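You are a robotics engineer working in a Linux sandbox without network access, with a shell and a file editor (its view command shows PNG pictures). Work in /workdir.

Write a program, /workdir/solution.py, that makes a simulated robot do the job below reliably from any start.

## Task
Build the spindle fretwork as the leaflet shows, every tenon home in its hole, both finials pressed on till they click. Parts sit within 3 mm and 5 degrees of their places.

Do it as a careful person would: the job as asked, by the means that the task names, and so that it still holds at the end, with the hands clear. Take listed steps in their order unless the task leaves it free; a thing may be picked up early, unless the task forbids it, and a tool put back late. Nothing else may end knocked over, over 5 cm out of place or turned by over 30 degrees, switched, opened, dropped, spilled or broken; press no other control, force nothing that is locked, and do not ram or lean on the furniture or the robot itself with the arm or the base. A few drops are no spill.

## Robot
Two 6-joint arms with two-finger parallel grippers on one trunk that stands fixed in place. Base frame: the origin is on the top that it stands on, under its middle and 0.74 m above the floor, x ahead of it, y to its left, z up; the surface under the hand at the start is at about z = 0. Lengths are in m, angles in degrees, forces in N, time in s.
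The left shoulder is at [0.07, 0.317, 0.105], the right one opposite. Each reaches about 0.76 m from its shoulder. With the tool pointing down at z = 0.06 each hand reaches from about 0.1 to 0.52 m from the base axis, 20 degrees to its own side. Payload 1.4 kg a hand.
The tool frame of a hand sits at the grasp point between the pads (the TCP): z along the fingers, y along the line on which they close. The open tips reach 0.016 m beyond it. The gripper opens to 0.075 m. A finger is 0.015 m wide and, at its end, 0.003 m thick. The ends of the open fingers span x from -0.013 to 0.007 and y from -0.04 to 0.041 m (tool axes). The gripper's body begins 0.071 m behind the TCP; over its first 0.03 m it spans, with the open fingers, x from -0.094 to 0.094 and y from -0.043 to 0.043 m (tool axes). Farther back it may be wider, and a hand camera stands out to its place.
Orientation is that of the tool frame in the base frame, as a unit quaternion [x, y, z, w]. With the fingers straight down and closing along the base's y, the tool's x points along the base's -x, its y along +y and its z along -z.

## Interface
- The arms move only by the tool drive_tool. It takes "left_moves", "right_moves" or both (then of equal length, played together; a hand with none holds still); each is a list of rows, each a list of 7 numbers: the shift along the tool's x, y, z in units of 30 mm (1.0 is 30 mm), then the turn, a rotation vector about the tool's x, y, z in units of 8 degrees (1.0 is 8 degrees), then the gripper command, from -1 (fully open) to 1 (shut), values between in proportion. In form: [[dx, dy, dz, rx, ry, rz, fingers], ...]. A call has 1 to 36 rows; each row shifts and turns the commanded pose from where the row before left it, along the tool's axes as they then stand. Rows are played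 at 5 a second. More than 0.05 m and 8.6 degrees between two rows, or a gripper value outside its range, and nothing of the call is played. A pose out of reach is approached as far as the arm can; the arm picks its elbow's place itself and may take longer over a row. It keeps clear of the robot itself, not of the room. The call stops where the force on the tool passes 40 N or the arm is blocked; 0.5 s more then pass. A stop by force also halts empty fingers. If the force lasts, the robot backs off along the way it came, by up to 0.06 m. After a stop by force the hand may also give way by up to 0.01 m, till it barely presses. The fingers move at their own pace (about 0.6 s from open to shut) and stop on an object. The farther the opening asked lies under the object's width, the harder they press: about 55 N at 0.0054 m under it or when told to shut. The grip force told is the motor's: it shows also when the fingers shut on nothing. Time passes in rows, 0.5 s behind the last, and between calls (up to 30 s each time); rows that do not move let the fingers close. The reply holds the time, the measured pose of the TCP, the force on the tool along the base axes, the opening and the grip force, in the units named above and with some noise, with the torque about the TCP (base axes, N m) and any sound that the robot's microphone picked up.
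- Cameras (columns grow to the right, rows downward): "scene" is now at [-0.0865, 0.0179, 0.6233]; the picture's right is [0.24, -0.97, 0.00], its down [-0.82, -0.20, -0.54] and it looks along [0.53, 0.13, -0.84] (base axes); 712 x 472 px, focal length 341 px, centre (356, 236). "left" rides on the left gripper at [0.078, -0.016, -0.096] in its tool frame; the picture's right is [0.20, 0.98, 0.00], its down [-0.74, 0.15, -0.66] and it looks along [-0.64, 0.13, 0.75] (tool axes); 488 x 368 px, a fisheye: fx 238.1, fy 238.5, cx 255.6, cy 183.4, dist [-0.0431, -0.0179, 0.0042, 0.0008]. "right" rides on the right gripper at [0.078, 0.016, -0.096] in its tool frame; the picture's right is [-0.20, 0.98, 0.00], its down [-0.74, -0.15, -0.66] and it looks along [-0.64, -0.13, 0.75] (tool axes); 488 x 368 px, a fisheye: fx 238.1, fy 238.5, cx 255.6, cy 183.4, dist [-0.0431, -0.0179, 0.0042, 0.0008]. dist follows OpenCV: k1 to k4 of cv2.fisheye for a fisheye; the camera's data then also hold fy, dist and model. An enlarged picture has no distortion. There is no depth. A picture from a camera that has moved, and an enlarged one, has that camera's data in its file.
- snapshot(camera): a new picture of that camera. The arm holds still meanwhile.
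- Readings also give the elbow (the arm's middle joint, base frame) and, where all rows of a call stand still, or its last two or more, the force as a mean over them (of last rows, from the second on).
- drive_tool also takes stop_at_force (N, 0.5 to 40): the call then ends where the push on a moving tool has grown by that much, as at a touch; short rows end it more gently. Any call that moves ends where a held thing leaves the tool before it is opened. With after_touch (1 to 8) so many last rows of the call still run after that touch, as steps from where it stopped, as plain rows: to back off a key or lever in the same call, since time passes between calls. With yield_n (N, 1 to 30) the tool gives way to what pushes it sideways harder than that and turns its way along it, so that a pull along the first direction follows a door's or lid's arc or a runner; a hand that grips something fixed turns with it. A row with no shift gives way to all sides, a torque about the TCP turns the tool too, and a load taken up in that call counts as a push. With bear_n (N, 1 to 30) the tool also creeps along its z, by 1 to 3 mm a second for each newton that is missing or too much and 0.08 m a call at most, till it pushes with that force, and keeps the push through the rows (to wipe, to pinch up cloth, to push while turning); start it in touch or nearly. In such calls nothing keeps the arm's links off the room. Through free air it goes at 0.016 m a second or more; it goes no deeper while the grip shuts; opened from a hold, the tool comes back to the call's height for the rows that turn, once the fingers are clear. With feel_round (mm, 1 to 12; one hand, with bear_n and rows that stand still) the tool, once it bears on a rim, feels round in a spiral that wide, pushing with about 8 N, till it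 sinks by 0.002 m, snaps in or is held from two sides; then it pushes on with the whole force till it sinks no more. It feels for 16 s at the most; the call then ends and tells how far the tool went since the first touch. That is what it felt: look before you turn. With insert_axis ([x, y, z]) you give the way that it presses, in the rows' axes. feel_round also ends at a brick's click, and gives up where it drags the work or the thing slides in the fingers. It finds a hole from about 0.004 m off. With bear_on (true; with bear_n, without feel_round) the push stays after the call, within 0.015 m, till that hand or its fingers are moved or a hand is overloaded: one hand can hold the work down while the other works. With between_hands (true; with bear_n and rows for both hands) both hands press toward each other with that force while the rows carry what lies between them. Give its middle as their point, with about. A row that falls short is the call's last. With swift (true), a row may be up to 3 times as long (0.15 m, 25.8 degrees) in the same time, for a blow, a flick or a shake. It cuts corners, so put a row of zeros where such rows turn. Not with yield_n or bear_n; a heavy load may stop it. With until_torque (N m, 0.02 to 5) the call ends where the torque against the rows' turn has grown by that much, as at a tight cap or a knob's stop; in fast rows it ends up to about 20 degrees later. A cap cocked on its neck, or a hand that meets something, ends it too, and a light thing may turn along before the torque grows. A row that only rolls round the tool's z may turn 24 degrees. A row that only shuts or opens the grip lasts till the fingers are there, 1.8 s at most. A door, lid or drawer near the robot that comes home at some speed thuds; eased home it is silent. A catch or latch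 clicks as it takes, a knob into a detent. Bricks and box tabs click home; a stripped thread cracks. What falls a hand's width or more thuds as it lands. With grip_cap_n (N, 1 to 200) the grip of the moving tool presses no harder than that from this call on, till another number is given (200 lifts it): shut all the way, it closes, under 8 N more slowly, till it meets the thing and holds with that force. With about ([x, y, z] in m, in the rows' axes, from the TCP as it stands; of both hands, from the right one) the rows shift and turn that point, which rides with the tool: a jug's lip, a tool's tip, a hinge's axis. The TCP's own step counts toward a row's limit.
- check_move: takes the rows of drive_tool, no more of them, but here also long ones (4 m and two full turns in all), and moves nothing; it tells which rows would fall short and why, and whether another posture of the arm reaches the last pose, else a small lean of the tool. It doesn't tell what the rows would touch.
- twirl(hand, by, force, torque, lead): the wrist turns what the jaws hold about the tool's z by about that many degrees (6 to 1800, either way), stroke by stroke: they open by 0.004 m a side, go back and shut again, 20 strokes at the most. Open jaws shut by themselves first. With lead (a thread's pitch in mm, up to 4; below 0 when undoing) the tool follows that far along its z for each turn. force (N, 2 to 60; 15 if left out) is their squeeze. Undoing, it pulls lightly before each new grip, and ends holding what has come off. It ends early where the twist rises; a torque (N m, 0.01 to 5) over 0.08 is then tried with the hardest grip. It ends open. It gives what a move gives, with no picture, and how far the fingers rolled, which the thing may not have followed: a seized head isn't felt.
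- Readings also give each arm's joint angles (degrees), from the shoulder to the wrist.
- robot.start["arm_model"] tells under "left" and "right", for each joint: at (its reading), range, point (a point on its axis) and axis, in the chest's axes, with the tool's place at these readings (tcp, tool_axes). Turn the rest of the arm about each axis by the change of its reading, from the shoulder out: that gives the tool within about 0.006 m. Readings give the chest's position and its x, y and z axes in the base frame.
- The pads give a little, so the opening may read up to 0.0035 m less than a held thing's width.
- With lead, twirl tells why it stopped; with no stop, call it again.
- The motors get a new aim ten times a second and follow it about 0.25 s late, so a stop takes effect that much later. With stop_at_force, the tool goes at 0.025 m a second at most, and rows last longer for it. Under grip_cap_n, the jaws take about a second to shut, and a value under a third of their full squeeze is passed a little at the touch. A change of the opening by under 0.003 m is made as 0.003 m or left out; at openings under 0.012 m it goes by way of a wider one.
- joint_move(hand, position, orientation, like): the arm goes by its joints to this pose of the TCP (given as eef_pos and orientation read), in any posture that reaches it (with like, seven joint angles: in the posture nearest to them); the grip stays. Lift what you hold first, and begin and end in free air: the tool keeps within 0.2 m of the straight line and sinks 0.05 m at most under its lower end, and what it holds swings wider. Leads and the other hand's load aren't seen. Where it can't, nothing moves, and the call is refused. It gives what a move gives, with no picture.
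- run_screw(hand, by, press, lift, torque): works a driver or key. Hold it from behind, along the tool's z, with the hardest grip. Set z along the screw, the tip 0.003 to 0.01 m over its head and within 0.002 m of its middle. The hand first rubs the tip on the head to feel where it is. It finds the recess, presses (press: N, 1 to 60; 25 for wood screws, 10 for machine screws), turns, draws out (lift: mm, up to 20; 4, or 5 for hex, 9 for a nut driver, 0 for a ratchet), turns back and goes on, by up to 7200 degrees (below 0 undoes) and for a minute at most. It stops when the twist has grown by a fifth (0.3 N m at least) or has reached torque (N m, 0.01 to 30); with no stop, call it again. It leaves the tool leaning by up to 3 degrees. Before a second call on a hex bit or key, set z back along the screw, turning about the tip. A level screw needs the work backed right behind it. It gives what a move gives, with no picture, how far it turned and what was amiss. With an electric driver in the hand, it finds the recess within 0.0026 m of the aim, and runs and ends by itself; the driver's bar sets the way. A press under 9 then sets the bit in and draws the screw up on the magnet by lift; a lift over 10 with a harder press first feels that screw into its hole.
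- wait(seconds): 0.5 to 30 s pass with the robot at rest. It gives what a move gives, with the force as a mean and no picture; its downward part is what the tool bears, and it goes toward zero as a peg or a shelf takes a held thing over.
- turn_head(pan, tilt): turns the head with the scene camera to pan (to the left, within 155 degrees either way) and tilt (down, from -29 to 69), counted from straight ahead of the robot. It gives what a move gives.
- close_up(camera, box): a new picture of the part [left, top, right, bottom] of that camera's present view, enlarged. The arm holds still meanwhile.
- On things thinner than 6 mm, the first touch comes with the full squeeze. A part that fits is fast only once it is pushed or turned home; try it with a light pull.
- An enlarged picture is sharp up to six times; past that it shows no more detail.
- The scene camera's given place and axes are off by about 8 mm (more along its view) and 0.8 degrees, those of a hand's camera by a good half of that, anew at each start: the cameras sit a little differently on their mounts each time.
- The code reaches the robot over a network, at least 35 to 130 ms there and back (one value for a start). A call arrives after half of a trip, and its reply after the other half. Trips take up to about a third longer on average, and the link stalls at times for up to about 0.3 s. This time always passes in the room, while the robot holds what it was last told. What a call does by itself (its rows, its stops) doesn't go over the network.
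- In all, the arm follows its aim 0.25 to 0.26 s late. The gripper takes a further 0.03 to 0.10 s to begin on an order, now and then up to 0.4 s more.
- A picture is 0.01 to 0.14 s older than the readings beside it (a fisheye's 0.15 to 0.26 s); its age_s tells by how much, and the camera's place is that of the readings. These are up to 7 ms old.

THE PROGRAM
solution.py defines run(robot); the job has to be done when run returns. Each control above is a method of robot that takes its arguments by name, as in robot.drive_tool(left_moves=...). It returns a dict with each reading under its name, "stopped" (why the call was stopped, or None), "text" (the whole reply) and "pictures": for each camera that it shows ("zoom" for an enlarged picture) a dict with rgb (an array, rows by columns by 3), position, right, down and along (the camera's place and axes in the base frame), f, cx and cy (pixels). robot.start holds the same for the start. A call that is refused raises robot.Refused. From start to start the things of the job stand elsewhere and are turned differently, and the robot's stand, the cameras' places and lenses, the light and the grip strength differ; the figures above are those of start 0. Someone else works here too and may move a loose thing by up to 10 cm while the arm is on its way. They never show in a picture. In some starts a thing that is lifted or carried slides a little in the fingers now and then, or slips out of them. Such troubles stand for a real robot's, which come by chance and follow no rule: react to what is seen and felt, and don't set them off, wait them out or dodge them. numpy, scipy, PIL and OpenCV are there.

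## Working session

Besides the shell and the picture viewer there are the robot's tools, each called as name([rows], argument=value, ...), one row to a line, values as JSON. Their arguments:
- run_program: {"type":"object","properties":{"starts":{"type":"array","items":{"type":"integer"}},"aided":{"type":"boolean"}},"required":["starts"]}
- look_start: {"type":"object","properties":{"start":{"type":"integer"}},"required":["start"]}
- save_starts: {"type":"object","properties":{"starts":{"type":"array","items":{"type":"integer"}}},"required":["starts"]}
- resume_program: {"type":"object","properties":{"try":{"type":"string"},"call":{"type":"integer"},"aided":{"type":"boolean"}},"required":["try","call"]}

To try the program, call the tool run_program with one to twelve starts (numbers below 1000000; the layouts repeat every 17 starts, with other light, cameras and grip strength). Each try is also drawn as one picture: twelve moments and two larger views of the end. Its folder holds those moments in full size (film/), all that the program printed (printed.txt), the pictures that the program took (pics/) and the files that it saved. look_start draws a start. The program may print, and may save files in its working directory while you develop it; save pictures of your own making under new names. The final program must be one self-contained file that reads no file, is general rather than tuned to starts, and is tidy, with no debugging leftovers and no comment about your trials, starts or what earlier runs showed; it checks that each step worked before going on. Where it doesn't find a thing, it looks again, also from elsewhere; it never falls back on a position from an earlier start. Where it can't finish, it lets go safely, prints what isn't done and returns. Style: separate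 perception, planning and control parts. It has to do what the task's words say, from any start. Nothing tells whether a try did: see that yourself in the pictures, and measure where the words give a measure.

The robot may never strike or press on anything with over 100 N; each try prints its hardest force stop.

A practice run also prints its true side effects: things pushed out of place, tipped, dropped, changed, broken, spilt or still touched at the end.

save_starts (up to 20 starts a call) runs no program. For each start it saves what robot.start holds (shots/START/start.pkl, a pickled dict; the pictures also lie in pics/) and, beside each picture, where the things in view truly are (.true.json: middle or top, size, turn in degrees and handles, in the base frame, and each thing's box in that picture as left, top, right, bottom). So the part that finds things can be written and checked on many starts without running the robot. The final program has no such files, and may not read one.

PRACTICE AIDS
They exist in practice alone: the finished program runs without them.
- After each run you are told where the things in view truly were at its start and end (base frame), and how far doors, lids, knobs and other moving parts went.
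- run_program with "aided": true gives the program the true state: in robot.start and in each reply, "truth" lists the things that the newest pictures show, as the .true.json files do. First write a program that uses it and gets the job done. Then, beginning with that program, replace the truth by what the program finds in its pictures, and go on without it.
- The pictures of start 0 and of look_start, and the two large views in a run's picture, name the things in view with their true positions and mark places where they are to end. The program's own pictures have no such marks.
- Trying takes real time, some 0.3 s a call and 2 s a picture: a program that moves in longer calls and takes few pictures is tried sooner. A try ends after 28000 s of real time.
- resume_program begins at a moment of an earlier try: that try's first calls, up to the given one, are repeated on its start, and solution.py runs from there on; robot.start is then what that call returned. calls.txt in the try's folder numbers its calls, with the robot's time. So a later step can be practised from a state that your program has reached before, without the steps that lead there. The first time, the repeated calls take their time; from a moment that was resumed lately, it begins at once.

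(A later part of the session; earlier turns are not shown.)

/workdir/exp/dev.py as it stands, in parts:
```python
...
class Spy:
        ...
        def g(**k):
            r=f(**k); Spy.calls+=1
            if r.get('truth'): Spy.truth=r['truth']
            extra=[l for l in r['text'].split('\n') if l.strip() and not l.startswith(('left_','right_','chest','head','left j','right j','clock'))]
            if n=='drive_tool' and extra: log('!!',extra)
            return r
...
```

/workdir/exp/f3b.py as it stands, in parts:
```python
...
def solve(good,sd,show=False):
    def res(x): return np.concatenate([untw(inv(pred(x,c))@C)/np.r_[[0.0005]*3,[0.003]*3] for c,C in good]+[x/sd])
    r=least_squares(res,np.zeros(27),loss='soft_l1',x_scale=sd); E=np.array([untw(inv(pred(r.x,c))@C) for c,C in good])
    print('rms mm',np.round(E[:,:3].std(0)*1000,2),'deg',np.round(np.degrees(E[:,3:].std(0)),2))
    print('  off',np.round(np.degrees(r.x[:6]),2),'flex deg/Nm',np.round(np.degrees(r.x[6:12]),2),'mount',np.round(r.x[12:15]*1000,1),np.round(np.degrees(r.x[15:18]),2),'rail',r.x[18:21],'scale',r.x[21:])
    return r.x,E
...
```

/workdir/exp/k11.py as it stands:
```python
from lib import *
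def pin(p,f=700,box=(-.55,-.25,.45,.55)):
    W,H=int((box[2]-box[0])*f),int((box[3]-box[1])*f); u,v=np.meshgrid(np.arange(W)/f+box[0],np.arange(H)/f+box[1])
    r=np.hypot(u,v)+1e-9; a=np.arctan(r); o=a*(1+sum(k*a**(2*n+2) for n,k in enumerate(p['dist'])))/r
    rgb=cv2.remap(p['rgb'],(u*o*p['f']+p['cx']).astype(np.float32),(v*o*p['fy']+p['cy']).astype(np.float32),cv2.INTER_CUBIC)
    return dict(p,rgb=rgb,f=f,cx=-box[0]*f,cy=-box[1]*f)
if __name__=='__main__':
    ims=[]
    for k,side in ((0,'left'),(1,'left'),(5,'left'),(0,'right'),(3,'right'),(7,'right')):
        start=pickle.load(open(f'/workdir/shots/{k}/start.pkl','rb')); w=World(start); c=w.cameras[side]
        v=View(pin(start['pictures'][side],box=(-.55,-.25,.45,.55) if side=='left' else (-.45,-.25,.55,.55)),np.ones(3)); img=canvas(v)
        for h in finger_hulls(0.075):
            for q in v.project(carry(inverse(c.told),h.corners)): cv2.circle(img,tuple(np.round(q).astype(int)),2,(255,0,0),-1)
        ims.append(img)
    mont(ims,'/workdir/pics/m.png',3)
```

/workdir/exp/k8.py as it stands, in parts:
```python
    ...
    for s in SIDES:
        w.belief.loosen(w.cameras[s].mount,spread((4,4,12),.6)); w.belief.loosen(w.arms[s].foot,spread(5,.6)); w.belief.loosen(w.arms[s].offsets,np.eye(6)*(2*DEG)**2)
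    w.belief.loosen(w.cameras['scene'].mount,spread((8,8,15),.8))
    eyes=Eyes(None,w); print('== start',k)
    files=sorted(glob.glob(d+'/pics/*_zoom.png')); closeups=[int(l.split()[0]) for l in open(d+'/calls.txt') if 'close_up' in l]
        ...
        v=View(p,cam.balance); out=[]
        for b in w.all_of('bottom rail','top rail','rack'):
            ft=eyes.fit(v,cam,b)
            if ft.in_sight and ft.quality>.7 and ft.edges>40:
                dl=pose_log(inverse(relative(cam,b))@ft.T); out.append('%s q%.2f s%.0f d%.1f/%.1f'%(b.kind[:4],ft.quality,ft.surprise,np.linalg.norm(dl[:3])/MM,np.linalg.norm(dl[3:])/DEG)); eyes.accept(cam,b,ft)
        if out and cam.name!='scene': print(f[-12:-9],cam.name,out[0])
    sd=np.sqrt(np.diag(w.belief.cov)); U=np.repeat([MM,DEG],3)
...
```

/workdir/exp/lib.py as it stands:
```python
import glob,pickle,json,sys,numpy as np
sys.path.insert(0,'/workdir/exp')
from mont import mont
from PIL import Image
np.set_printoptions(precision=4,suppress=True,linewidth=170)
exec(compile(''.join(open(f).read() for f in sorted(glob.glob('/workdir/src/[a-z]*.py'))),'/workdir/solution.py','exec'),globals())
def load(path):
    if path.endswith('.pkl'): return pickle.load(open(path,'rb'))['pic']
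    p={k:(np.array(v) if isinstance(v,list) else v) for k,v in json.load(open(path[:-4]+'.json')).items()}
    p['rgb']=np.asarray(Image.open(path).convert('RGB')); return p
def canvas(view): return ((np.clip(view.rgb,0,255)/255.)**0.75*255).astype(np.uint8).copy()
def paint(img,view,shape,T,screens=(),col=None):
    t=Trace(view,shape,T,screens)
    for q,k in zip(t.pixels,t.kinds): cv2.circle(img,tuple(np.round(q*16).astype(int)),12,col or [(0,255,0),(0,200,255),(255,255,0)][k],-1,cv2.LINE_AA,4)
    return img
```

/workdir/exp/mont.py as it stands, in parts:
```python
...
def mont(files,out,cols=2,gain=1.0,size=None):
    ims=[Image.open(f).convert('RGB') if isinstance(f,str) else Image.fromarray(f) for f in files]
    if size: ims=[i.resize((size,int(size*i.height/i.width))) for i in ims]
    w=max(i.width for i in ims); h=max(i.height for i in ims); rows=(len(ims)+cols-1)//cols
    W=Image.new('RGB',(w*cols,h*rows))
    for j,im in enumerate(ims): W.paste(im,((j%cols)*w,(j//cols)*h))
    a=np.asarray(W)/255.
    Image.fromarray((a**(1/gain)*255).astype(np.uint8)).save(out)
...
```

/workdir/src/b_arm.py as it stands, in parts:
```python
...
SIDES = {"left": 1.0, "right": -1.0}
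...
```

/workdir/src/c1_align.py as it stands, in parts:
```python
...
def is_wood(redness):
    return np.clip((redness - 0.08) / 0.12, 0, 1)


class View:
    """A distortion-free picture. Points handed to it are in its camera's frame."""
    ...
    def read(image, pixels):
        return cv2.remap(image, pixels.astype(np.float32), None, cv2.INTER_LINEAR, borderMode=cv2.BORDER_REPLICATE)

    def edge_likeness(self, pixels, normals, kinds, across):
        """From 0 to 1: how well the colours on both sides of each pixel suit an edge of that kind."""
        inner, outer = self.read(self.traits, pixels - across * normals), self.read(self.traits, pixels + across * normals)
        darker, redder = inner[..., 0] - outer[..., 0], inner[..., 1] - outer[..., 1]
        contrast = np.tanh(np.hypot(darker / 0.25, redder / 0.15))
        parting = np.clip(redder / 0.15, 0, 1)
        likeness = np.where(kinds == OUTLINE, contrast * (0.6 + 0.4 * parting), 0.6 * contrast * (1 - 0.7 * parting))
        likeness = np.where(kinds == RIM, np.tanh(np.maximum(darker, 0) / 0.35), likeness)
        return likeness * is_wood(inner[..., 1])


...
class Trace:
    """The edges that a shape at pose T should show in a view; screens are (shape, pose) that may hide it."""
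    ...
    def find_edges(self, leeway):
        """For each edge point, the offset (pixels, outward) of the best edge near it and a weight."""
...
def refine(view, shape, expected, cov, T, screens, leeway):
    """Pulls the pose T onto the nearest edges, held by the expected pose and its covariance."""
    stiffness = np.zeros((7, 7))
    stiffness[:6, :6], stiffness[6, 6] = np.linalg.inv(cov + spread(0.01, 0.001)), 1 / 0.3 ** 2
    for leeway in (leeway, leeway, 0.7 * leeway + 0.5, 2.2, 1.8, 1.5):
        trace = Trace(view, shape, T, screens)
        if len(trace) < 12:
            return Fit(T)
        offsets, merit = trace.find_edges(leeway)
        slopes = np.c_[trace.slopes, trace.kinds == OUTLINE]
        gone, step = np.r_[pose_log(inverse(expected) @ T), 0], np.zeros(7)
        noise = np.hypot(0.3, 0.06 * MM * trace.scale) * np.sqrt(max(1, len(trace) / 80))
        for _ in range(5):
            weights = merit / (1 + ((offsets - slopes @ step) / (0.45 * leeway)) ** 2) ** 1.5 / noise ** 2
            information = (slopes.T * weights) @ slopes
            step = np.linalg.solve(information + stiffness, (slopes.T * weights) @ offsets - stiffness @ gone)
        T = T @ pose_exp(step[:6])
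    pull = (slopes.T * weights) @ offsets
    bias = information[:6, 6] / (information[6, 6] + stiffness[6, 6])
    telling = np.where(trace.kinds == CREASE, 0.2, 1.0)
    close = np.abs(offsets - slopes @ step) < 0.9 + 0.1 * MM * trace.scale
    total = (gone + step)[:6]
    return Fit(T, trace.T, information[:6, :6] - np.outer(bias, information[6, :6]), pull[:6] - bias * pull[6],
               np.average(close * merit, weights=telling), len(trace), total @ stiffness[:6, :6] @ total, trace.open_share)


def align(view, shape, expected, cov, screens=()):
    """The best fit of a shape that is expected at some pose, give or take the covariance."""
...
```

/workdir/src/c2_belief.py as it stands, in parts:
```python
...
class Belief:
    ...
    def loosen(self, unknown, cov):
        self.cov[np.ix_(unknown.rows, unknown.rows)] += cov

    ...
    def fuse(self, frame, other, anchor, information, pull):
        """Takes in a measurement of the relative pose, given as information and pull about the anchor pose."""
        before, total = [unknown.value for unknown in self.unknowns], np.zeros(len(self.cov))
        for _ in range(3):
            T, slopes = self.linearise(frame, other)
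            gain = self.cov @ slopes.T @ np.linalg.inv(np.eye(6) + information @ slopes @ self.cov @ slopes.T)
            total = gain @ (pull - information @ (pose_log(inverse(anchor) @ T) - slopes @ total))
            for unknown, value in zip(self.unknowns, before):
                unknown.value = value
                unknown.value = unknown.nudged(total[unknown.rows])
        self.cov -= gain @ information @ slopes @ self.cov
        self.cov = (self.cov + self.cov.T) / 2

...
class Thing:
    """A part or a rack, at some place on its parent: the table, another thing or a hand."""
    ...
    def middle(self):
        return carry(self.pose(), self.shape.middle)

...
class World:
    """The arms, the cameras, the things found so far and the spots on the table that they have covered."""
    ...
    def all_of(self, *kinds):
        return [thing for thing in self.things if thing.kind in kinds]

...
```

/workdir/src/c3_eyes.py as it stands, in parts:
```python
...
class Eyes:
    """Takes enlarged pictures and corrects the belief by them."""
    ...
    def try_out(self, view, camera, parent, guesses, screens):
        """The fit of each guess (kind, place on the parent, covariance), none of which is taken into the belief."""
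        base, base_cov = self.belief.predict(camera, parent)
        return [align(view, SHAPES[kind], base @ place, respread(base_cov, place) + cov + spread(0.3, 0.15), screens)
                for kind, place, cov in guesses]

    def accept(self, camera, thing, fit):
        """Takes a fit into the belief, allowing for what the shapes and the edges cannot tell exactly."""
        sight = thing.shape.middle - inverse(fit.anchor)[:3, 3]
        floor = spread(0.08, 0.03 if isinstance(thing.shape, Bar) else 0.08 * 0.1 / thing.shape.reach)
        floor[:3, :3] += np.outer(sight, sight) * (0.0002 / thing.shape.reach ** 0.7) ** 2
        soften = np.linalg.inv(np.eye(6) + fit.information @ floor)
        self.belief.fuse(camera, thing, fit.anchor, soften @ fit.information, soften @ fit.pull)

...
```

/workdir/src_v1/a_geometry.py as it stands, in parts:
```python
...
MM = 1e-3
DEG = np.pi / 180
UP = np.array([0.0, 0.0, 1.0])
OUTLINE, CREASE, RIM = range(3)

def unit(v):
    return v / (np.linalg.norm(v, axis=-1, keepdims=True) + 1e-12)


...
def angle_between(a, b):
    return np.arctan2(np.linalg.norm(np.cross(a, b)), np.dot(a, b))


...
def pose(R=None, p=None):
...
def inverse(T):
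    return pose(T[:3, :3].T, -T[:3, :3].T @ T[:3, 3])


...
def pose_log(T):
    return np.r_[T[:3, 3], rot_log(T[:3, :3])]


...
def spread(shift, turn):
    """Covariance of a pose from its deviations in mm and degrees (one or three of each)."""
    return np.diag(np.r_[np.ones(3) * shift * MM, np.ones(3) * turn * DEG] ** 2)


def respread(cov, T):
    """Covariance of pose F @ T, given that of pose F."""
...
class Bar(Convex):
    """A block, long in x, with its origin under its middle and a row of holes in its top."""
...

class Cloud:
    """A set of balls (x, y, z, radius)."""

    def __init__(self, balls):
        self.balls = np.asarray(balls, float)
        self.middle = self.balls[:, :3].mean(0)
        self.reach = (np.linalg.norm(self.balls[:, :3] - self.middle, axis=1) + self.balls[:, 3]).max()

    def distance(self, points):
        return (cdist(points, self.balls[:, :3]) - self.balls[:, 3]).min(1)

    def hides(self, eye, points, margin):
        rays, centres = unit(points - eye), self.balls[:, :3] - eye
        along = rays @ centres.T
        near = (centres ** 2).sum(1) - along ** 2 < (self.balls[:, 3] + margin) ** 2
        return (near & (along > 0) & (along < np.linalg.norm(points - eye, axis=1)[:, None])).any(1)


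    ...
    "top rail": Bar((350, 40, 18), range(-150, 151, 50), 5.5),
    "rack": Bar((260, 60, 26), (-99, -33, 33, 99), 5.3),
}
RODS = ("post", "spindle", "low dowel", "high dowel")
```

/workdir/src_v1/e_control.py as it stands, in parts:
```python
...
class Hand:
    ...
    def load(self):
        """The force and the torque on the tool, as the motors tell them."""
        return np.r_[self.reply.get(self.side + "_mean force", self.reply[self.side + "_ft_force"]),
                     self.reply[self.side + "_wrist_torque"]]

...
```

View /workdir/pics/m.png

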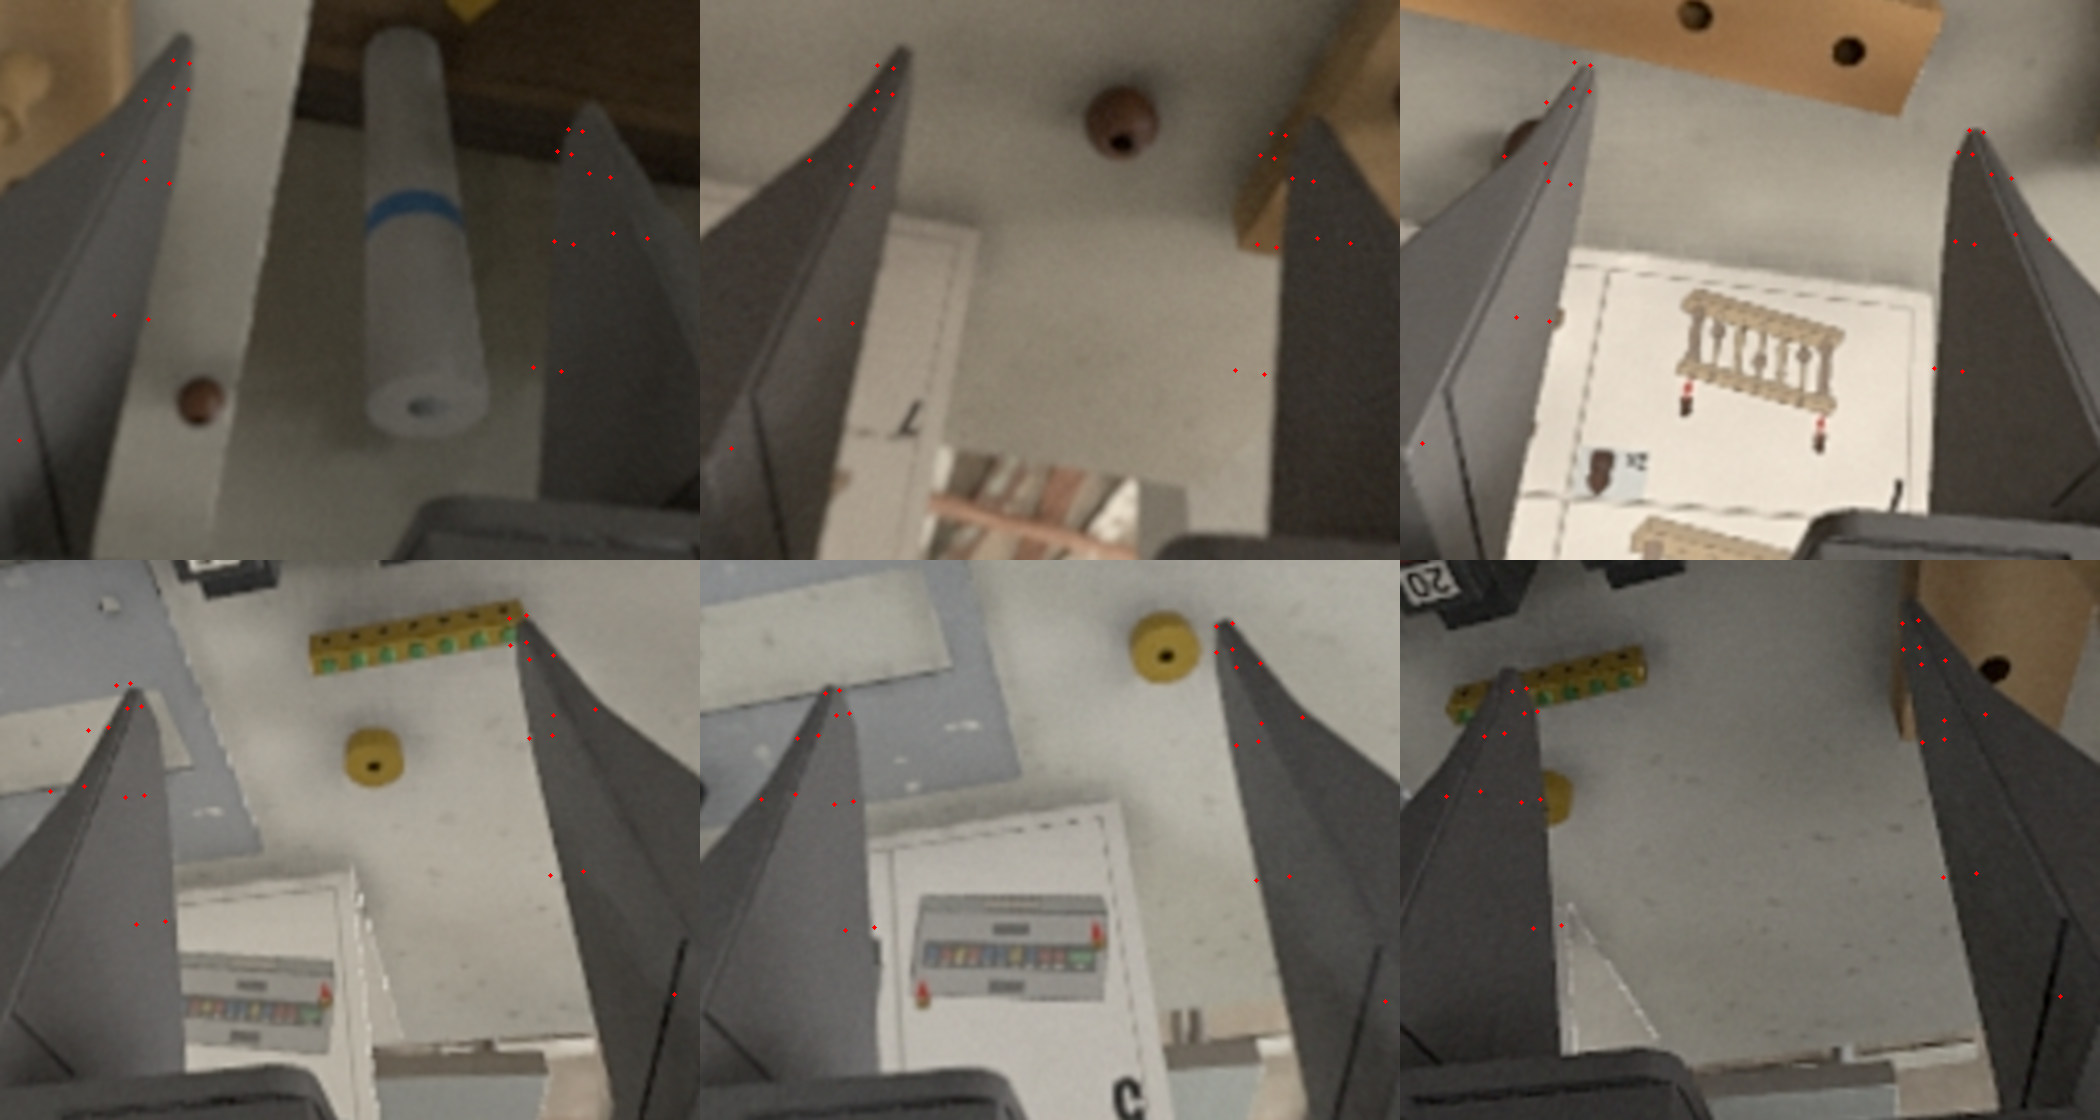

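```bash
cd /workdir; python3 - <<'E'
p='src/a_geometry.py'; s=open(p).read()
s=s.replace("OUTLINE, CREASE, RIM = range(3)","OUTLINE, CREASE, RIM, GREY = range(4)")
s=s.replace('''class Cloud:
''','''class Jaws:
    """The outline of both open fingers in the tool's frame, as the hand's camera sees it; corners are those of one (mm)."""

    def __init__(self, corners):
        self.corners = [np.array(corners) * (1, sign, 1) * MM for sign in (-1, 1)]
        self.middle, self.reach = np.zeros(3), 50 * MM

    def contour(self, eye, step):
        pieces = []
        for corners in self.corners:
            for start, end in zip(corners, corners[1:]):
                n = max(2, round(np.linalg.norm(end - start) / step / (1 if end[2] + start[2] > 0 else 2)))
                points = start + (end - start) * ((np.arange(n) + 0.5) / n)[:, None]
                pieces.append((points, np.tile(unit(end - start), (n, 1)), points - corners.mean(0), np.full(n, GREY)))
        return [np.concatenate(column) for column in zip(*pieces)]


class Cloud:
''')
s=s.replace('''    "rack": Bar((260, 60, 26), (-99, -33, 33, 99), 5.3),
''','''    "rack": Bar((260, 60, 26), (-99, -33, 33, 99), 5.3),
    "fingers": Jaws([(-50, 37.5, -28), (-4, 37.5, 16), (2, 37.5, 16), (2, 40.5, 16), (5, 43.5, -14), (7, 52, -42)]),
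''')
open(p,'w').write(s)
p='src/c1_align.py'; s=open(p).read()
s=s.replace('''        return likeness * is_wood(inner[..., 1])
''','''        wood = is_wood(inner[..., 1])
        return np.where(kinds == GREY, contrast * (1 - wood) * np.where(darker < 0, 1, 0.6), likeness * wood)
''')
s=s.replace("slopes = np.c_[trace.slopes, trace.kinds == OUTLINE]","slopes = np.c_[trace.slopes, np.isin(trace.kinds, (OUTLINE, GREY))]")
open(p,'w').write(s)
E
cat > exp/k12.py <<'E'
from k11 import *
np.set_printoptions(precision=1,suppress=True,linewidth=200)
data=[]
for k in range(17):
    start=pickle.load(open(f'/workdir/shots/{k}/start.pkl','rb')); w=World(start)
    for side in SIDES:
        c=w.cameras[side]; p=pin(start['pictures'][side],f=330,box=(-.7,-.35,.7,.5)); rgb=p['rgb'].reshape(-1,3).astype(float)
        l=rgb.mean(1,keepdims=True)+1; bal=1/np.median((rgb/l)[l[:,0]>np.percentile(l,40)],axis=0)
        data.append([k,side,View(p,bal),c.told,None])
V=np.array([(-50, 37.5, -28), (-4, 37.5, 16), (2, 37.5, 16), (2, 40.5, 16), (5, 43.5, -14), (7, 52, -42)],float); V0=V.copy()
SD=np.array([(5,.2,.1),(3,.2,3),(2,.3,.5),(2,1,.5),(2,2,6),(2,3,.1)])
mc=spread((4.5,4.5,10),.5); U=np.repeat([MM,DEG],3)
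for it in range(4):
    S=Jaws(V); rows=[]
    for d in data:
        E=inverse(d[3]); cov=respread(mc,E)
        f=align(d[2],S,E,cov); d[4]=f
    good=[d for d in data if d[4].quality>.6]
    n=len(good); H=np.zeros((18+6*n,)*2); g=np.zeros(18+6*n)
    H[:18,:18]=np.diag(1/SD.ravel()**2); g[:18]=-(V-V0).ravel()/SD.ravel()**2
    for i,d in enumerate(good):
        f=d[4]; t=Trace(d[2],S,f.T); off,m=t.find_edges(2.); wt=m/(1+(off/1.2)**2)/.8**2
        J=np.zeros((len(t),18+6*n))
        # point as blend of vertices
        for r,(pt,sl) in enumerate(zip(t.points,t.slopes)):
            sg=np.array([1,np.sign(pt[1]),1]); q=pt*sg/MM
            best=min(((np.linalg.norm(a+(b-a)*np.clip((q-a)@(b-a)/((b-a)@(b-a)),0,1)-q),j) for j,(a,b) in enumerate(zip(V,V[1:]))))[1]
            a,b=V[best],V[best+1]; u=(q-a)@(b-a)/((b-a)@(b-a))
            J[r,3*best:3*best+3]=(1-u)*sl[:3]*sg*MM; J[r,3*best+3:3*best+6]=u*sl[:3]*sg*MM
        ix=slice(18+6*i,24+6*i); J[:,ix]=t.slopes
        H+=(J.T*wt)@J; g+=(J.T*wt)@off
        E=inverse(d[3]); K=np.linalg.inv(respread(mc,E)); H[ix,ix]+=K; g[ix]-=K@pose_log(inverse(E)@f.T)
    x=np.linalg.solve(H,g); V=V+x[:18].reshape(6,3); print(it,n,np.mean([d[4].quality for d in good]),V.tolist() if 0 else V.round(1).tolist())
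M=np.array([pose_log(inverse(d[3])@inverse(d[4].T))/U for d in data])
for d,m in zip(data,M): print(d[0],d[1],'q%.2f s%.0f'%(d[4].quality,d[4].surprise),m)
G=np.array([d[4].quality>.6 for d in data]); print('mean',M[G].mean(0),'sd',M[G].std(0))
ims=[]
for d in data[:16]:
    img=cv2.resize(canvas(d[2]),None,fx=1,fy=1); paint(img,d[2],Jaws(V),d[4].T,col=(0,255,0)); ims.append(img)
mont(ims,'/workdir/pics/m.png',4)
E
cd exp; OMP_NUM_THREADS=1 python3 k12.py
```

```text
0 34 0.7268130419828198 [[-46.3, 38.0, -28.0], [-5.7, 37.2, 16.6], [4.2, 37.4, 16.4], [5.2, 39.6, 15.5], [4.9, 44.6, -10.7], [5.5, 56.8, -42.0]]
1 34 0.8454412596322471 [[-44.5, 38.2, -28.0], [-6.5, 36.9, 16.1], [4.1, 37.3, 16.5], [5.4, 39.5, 15.3], [5.1, 44.4, -11.1], [5.7, 56.6, -42.0]]
2 34 0.9344120682273057 [[-44.4, 38.4, -28.0], [-6.9, 36.8, 15.6], [4.0, 37.3, 16.5], [5.5, 39.4, 15.2], [5.2, 44.2, -11.2], [5.9, 56.4, -42.0]]
3 34 0.9448875182452383 [[-44.3, 38.4, -28.0], [-7.2, 36.8, 15.2], [3.9, 37.3, 16.6], [5.5, 39.4, 15.2], [5.3, 44.2, -11.4], [6.0, 56.2, -42.0]]
0 left q0.84 s1 [-1.1  2.   3.8 -0.3 -0.1  0.4]
0 right q0.98 s2 [-2.5 -1.7 -1.8  0.4  0.1  0.4]
1 left q0.95 s2 [-4.4  0.5  7.   0.  -0.3  0.4]
1 right q0.99 s1 [-3.8 -0.7 -0.  -0.1 -0.2  0.1]
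2 left q0.92 s2 [-4.6 -0.1  9.5 -0.2  0.  -0.1]
2 right q1.00 s1 [ 0.7  2.6  8.2 -0.1  0.   0. ]
3 left q0.97 s2 [ 0.8 -3.1  7.6  0.3  0.3 -0.2]
3 right q0.96 s1 [-0.8 -1.3 -0.2 -0.1  0.2 -0.3]
4 left q0.85 s2 [-1.7 -1.8  3.2 -0.5 -0.4  0.1]
4 right q0.99 s1 [-1.4  2.9  5.   0.   0.2  0.3]
5 left q0.93 s1 [-0.7 -2.5 -2.4 -0.2  0.3  0.4]
5 right q0.97 s1 [ 1.3  4.3  4.5 -0.2 -0.  -0.1]
6 left q0.91 s2 [-2.2  2.   2.  -0.1  0.5  0.2]
6 right q0.91 s4 [-1.1  6.7  5.  -0.2  0.6 -0.2]
7 left q0.91 s2 [ -0.4   3.7 -11.2  -0.2  -0.1   0.3]
7 right q0.98 s1 [-0.4  1.5  2.6 -0.2  0.5  0. ]
8 left q0.87 s1 [ 3.1  1.5  0.8 -0.  -0.1 -0. ]
8 right q0.97 s1 [-0.  -0.3  4.7  0.5  0.1  0.2]
9 left q0.98 s3 [ 3.4 -3.7  4.4 -0.   0.6 -0.2]
9 right q0.97 s2 [ 2.6 -1.8  4.1 -0.1  0.4  0.4]
10 left q0.96 s2 [-5.5  1.5 -1.1  0.4 -0.1  0.1]
10 right q0.94 s5 [3.6 6.1 9.  0.2 0.6 0.1]
11 left q0.90 s3 [-3.5 -0.6  0.8 -0.6 -0.2  0.2]
11 right q1.00 s4 [-8.4 -1.2  3.   0.2  0.3  0.1]
12 left q0.96 s3 [-4.7 -0.1 -4.1  0.6 -0.   0.4]
12 right q0.96 s1 [-0.4  0.4  0.3 -0.   0.4  0.1]
13 left q0.87 s3 [ 0.3 -1.3 -3.3 -0.   0.7  0.5]
13 right q0.98 s1 [ 0.1 -2.3 -4.4  0.1 -0.2 -0.1]
14 left q0.88 s3 [ 0.  -2.9  9.  -0.5 -0.3 -0.4]
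14 right q0.94 s2 [-1.   3.6 -2.5  0.2  0.4  0.4]
15 left q0.93 s2 [-0.6 -2.2  5.   0.7  0.1 -0.2]
15 right q0.98 s3 [-1.1 -0.6  6.4  0.4  0.1  0.7]
16 left q0.97 s4 [-0.5 -2.1 16.4  0.1 -0.4 -0. ]
16 right q1.00 s0 [-1.9  0.7  3.   0.   0.2  0. ]
mean [-1.1  0.3  2.8  0.   0.1  0.1] sd [2.5 2.6 5.1 0.3 0.3 0.3]
```

```bash
cd /workdir/exp; python3 - <<'E'
s=open('k12.py').read()
s=s.replace("V=np.array([(-50, 37.5, -28), (-4, 37.5, 16), (2, 37.5, 16), (2, 40.5, 16), (5, 43.5, -14), (7, 52, -42)],float)","V=np.array([[-44.3, 39.4, -28.0], [-7.2, 37.8, 15.2], [3.9, 38.3, 16.6], [5.5, 40.4, 15.2], [5.3, 45.2, -11.4], [6.0, 57.2, -42.0]],float)")
s=s.replace("SD=np.array([(5,.2,.1),(3,.2,3),(2,.3,.5),(2,1,.5),(2,2,6),(2,3,.1)])","SD=np.array([(5,2,.1),(3,2,2),(2,2,.7),(2,2,.7),(2,2,6),(2,3,.1)])")
s=s.replace("mc=spread((4.5,4.5,10),.5)","mc=spread((3,3,6),.35)").replace("range(4):\n    S","range(3):\n    S").replace("for d,m in zip(data,M): print","for d,m in zip(data[:16],M): print")
open('k12.py','w').write(s)
E
OMP_NUM_THREADS=1 python3 k12.py
```

```text
0 34 0.9467270280846947 [[-44.7, 39.2, -28.0], [-6.6, 37.2, 14.8], [4.5, 37.8, 16.6], [6.3, 39.9, 15.1], [5.8, 44.9, -11.3], [6.0, 57.4, -42.0]]
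1 34 0.9440400986564076 [[-44.8, 39.2, -28.0], [-6.7, 37.2, 14.5], [4.5, 37.8, 16.7], [6.3, 39.9, 15.0], [5.8, 44.9, -11.4], [6.1, 57.3, -42.0]]
2 34 0.9452102521892267 [[-44.8, 39.2, -28.0], [-6.9, 37.2, 14.3], [4.4, 37.8, 16.7], [6.4, 39.8, 15.0], [5.8, 44.9, -11.4], [6.1, 57.3, -42.0]]
0 left q0.84 s3 [-1.7  1.8  1.7 -0.2  0.2  0.4]
0 right q0.98 s4 [-2.6 -2.1 -4.2  0.4  0.   0.3]
1 left q0.94 s5 [-4.8  0.1  5.1  0.1 -0.1  0.4]
1 right q1.00 s3 [-3.8 -1.1 -2.4 -0.2 -0.2  0.1]
2 left q0.91 s4 [-4.4 -0.5  7.1 -0.3 -0.   0. ]
2 right q1.00 s2 [ 0.6  2.5  5.9 -0.1 -0.  -0. ]
3 left q0.96 s4 [ 0.8 -3.4  5.4  0.3  0.3 -0.2]
3 right q0.97 s2 [-0.7 -1.6 -2.6 -0.1  0.1 -0.4]
4 left q0.85 s3 [-1.9 -2.1  1.  -0.4 -0.3  0.2]
4 right q1.00 s2 [-1.1  2.7  2.8  0.1  0.1  0.2]
5 left q0.93 s4 [-0.2 -2.7 -4.9 -0.1  0.1  0.5]
5 right q0.95 s3 [ 1.4  4.2  2.2 -0.2 -0.1 -0.2]
6 left q0.90 s4 [-2.2  1.8 -0.3 -0.1  0.5  0.3]
6 right q0.91 s7 [-0.8  6.7  2.8 -0.1  0.4 -0.2]
7 left q0.92 s8 [ -0.6   3.4 -13.5  -0.2   0.    0.3]
7 right q0.99 s2 [-0.3  1.3  0.3 -0.2  0.4 -0.1]
mean [-1.1 -0.   0.5  0.   0.1  0.1] sd [2.6 2.6 5.1 0.3 0.3 0.3]
```

```bash
cd /workdir; python3 - <<'E'
p='src/a_geometry.py'; s=open(p).read()
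s=s.replace('''Jaws([(-50, 37.5, -28), (-4, 37.5, 16), (2, 37.5, 16), (2, 40.5, 16), (5, 43.5, -14), (7, 52, -42)]),''','''Jaws([(-44.8, 39.2, -28), (-6.9, 37.2, 14.3), (4.4, 37.8, 16.7), (6.4, 39.8, 15), (5.8, 44.9, -11.4),
                     (6.1, 57.3, -42)]),''')
open(p,'w').write(s)
p='exp/k8.py'; s=open(p).read()
s=s.replace("w.belief.loosen(w.cameras[s].mount,spread((4,4,12),.6)); w.belief.loosen(w.arms[s].foot,spread(5,.6));","w.belief.loosen(w.cameras[s].mount,spread((1,1,5),.1)); w.belief.loosen(w.arms[s].foot,spread(10,.6));")
s=s.replace("    eyes=Eyes(None,w);","    jaws={s:Thing(w.belief,'fingers',w.arms[s],np.eye(4),spread((.4,.3,.7),.15)) for s in SIDES}\n    eyes=Eyes(None,w);")
s=s.replace("        for b in w.all_of('bottom rail','top rail','rack'):","""        if cam.name!='scene' and p['f']<250:
            ft=eyes.try_out(v,cam,cam.parent,[('fingers',jaws[s].place.value,spread(.2,.1))],[])[0]
            if ft.good: eyes.accept(cam,jaws[s],ft)
            fq='f q%.2f s%.0f'%(ft.quality,ft.surprise)
        for b in sorted(w.all_of('bottom rail','top rail','rack'),key=lambda b:angle_between(b.middle()-cam.pose()[:3,3],cam.pose()[:3,:3]@[0,-.5,1])*np.linalg.norm(b.middle()-cam.pose()[:3,3])):""")
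s=s.replace("cam.name,out[0])","cam.name,fq,out[0])").replace("ft.quality>.7 and ft.edges>40","ft.quality>.8 and ft.edges>50")
open(p,'w').write(s)
E
OMP_NUM_THREADS=1 python3 exp/k8.py 021 0 1 3 7
```

```text
== start 0
027 right f q0.95 s4 bott q0.87 s1 d18.6/2.2
029 right f q0.98 s0 bott q0.81 s3 d8.6/0.4
032 right f q0.97 s1 top  q0.98 s2 d0.5/0.5
034 right f q0.96 s1 rack q0.99 s5 d3.2/0.5
037 right f q0.92 s0 bott q0.98 s2 d2.3/0.1
039 right f q0.92 s1 top  q0.98 s2 d1.8/0.2
042 right f q0.92 s1 bott q0.90 s0 d0.9/0.1
048 left f q0.94 s1 top  q0.98 s1 d12.9/2.3
050 left f q0.91 s2 bott q0.98 s4 d6.3/0.6
053 left f q0.98 s2 top  q0.94 s6 d4.7/0.5
055 left f q0.95 s0 top  q0.97 s1 d1.0/0.1
058 left f q0.98 s0 rack q0.94 s4 d2.5/0.5
060 left f q1.00 s0 top  q0.89 s5 d3.0/0.4
063 left f q1.00 s0 rack q0.98 s5 d2.4/0.4
scene [-3.2 -5.7 -0.6  0.5  0.4  0.3]
left off [-0.2  0.6 -1.1 -0.6 -0.7 -1.9] [0.6 0.3 0.8 0.6 0.2 0.2] 
   foot [-5.9  0.6 -3.7  0.2 -0.6 -0. ] [1.  1.  2.5 0.1 0.2 0.6] 
   mount [-1.5  1.9  0.6 -0.1  0.1  0.1] [0.4 0.6 0.5 0.1 0.1 0.1]
right off [ 0.2  0.6 -0.6  0.7  1.7  1.2] [0.6 0.3 0.8 0.6 0.2 0.3] 
   foot [-1.5  0.  -1.4  0.1 -0.6  0. ] [1.9 1.3 2.8 0.2 0.2 0.6] 
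   mount [-2.8 -2.3 -4.4  0.3  0.   0.2] [0.5 0.6 0.6 0.1 0.1 0.1]
== start 1
032 left f q0.98 s4 top  q0.94 s6 d23.9/6.4
034 left f q0.90 s1 rack q0.86 s5 d7.6/0.5
037 left f q0.92 s1 top  q0.97 s16 d7.9/0.5
039 left f q0.97 s1 top  q0.97 s4 d4.3/0.5
042 left f q1.00 s0 rack q0.92 s1 d1.3/0.1
044 left f q0.98 s0 top  q0.91 s2 d1.3/0.4
047 left f q0.98 s0 rack q0.97 s4 d2.3/0.2
050 left f q0.98 s0 rack q0.93 s19 d3.2/0.8
scene [ 0.3 -8.1 10.2 -0.2  0.1  0.1]
left off [ 0.8  0.9 -1.3 -2.9  0.8 -5.3] [0.6 0.3 0.9 0.6 0.2 0.2] 
   foot [-17.6   1.5  -2.8   0.5  -0.6   0. ] [1.  0.9 2.8 0.1 0.2 0.6] 
   mount [-4.7  0.9  3.   0.1 -0.3  0.3] [0.4 0.6 0.5 0.1 0.1 0.1]
right off [0. 0. 0. 0. 0. 0.] [2.7 2.7 2.7 2.7 2.7 2.7] 
   foot [0. 0. 0. 0. 0. 0.] [10.  10.  10.   0.6  0.6  0.6] 
   mount [0. 0. 0. 0. 0. 0.] [3.2 3.2 7.1 0.4 0.4 0.4]
== start 3
035 left f q0.98 s3 top  q0.99 s0 d14.5/2.3
037 left f q0.88 s2 rack q0.93 s3 d6.7/0.8
040 left f q0.95 s0 top  q0.99 s3 d6.7/0.8
042 left f q0.98 s0 rack q0.89 s1 d1.1/0.3
052 left f q0.98 s1 top  q0.98 s1 d0.3/0.2
053 left f q0.98 s1 top  q0.98 s1 d0.2/0.1
054 left f q0.98 s1 top  q0.98 s0 d0.1/0.0
059 left f q0.99 s0 rack q0.95 s1 d0.9/0.1
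060 left f q0.99 s0 top  q0.99 s1 d0.3/0.1
061 left f q0.99 s0 top  q0.99 s0 d0.1/0.0
073 left f q0.92 s0 rack q0.92 s1 d0.9/0.1
079 left f q0.92 s0 bott q0.97 s1 d0.4/0.1
084 left f q0.92 s0 rack q0.95 s2 d0.6/0.3
087 left f q0.92 s0 top  q0.99 s4 d2.4/0.4
089 left f q0.92 s0 top  q0.99 s0 d0.5/0.1
091 left f q0.92 s0 top  q0.99 s0 d0.9/0.1
093 left f q0.92 s0 top  q0.99 s2 d0.6/0.1
099 right f q0.90 s1 rack q0.97 s0 d12.0/1.3
101 right f q0.92 s1 bott q0.99 s3 d5.4/0.4
103 right f q1.00 s0 top  q1.00 s4 d3.7/0.4
106 right f q0.88 s0 rack q0.99 s3 d2.6/0.3
108 right f q0.87 s1 bott q0.97 s2 d1.8/0.0
110 right f q0.83 s0 top  q0.94 s3 d2.6/0.3
112 right f q0.83 s0 top  q0.99 s2 d2.3/0.2
115 right f q0.83 s0 top  q0.99 s4 d2.8/0.2
117 right f q0.83 s0 top  q0.99 s1 d1.0/0.1
scene [ 6.4  2.7 -4.2 -0.7  0.4 -0.6]
left off [-0.2  0.5  0.4  2.3 -0.2 -0.7] [0.6 0.3 0.8 0.6 0.1 0.2] 
   foot [ 9.7  1.2 -1.7  0.2 -0.9 -0. ] [0.9 0.9 2.4 0.1 0.2 0.6] 
   mount [ 1.2 -3.2  5.   0.5  0.  -0. ] [0.4 0.5 0.5 0.1 0.1 0.1]
right off [-0.5 -0.1 -0.1  1.6 -1.2 -0.4] [0.6 0.4 0.9 0.7 0.2 0.2] 
   foot [ 5.9 -2.1 -2.4 -0.3 -0.2 -0. ] [1.8 1.3 2.9 0.2 0.2 0.6] 
   mount [-0.8 -1.5 -3.1 -0.1  0.1 -0.3] [0.4 0.6 0.5 0.1 0.1 0.1]
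== start 7
029 right f q0.95 s1 rack q0.87 s1 d11.6/3.9
031 right f q0.94 s1 bott q0.98 s4 d8.3/0.9
034 right f q0.97 s0 top  q1.00 s3 d3.9/0.3
036 right f q0.99 s0 rack q0.98 s4 d2.5/0.5
039 right f q1.00 s0 top  q1.00 s1 d1.6/0.2
041 right f q0.89 s0 top  q0.97 s2 d2.2/0.3
044 right f q0.89 s0 rack q0.99 s3 d1.1/0.4
046 right f q0.89 s0 rack q0.98 s7 d1.5/0.4
051 left f q0.93 s6 top  q0.98 s0 d18.2/2.3
053 left f q0.98 s0 top  q0.99 s1 d4.8/0.4
056 left f q0.94 s0 top  q0.97 s2 d2.1/0.1
058 left f q0.99 s0 rack q0.94 s6 d3.6/0.3
061 left f q0.86 s0 bott q0.96 s7 d2.6/0.4
063 left f q0.93 s0 top  q0.99 s0 d0.3/0.1
066 left f q0.93 s0 rack q0.94 s8 d3.1/0.4
scene [  4.1  -1.  -21.3  -0.4  -0.4  -0.4]
left off [ 0.3  0.1 -0.6 -1.2  0.7 -1.4] [0.6 0.3 0.9 0.7 0.2 0.2] 
   foot [-6.9  1.5 -0.9  0.3 -0.2  0. ] [1.1 1.1 2.8 0.2 0.2 0.6] 
   mount [  0.    4.  -15.2  -0.   -0.2   0.3] [0.5 0.6 0.5 0.1 0.1 0.1]
right off [-0.3 -0.   0.6  1.3 -0.4  3.4] [0.6 0.3 0.8 0.5 0.1 0.2] 
   foot [ 5.  -4.  -0.7 -0.2 -0.5 -0. ] [1.2 0.9 2.3 0.1 0.2 0.6] 
   mount [-0.5  1.2 -0.1 -0.1  0.4  0. ] [0.4 0.6 0.5 0.1 0.1 0.1]
```

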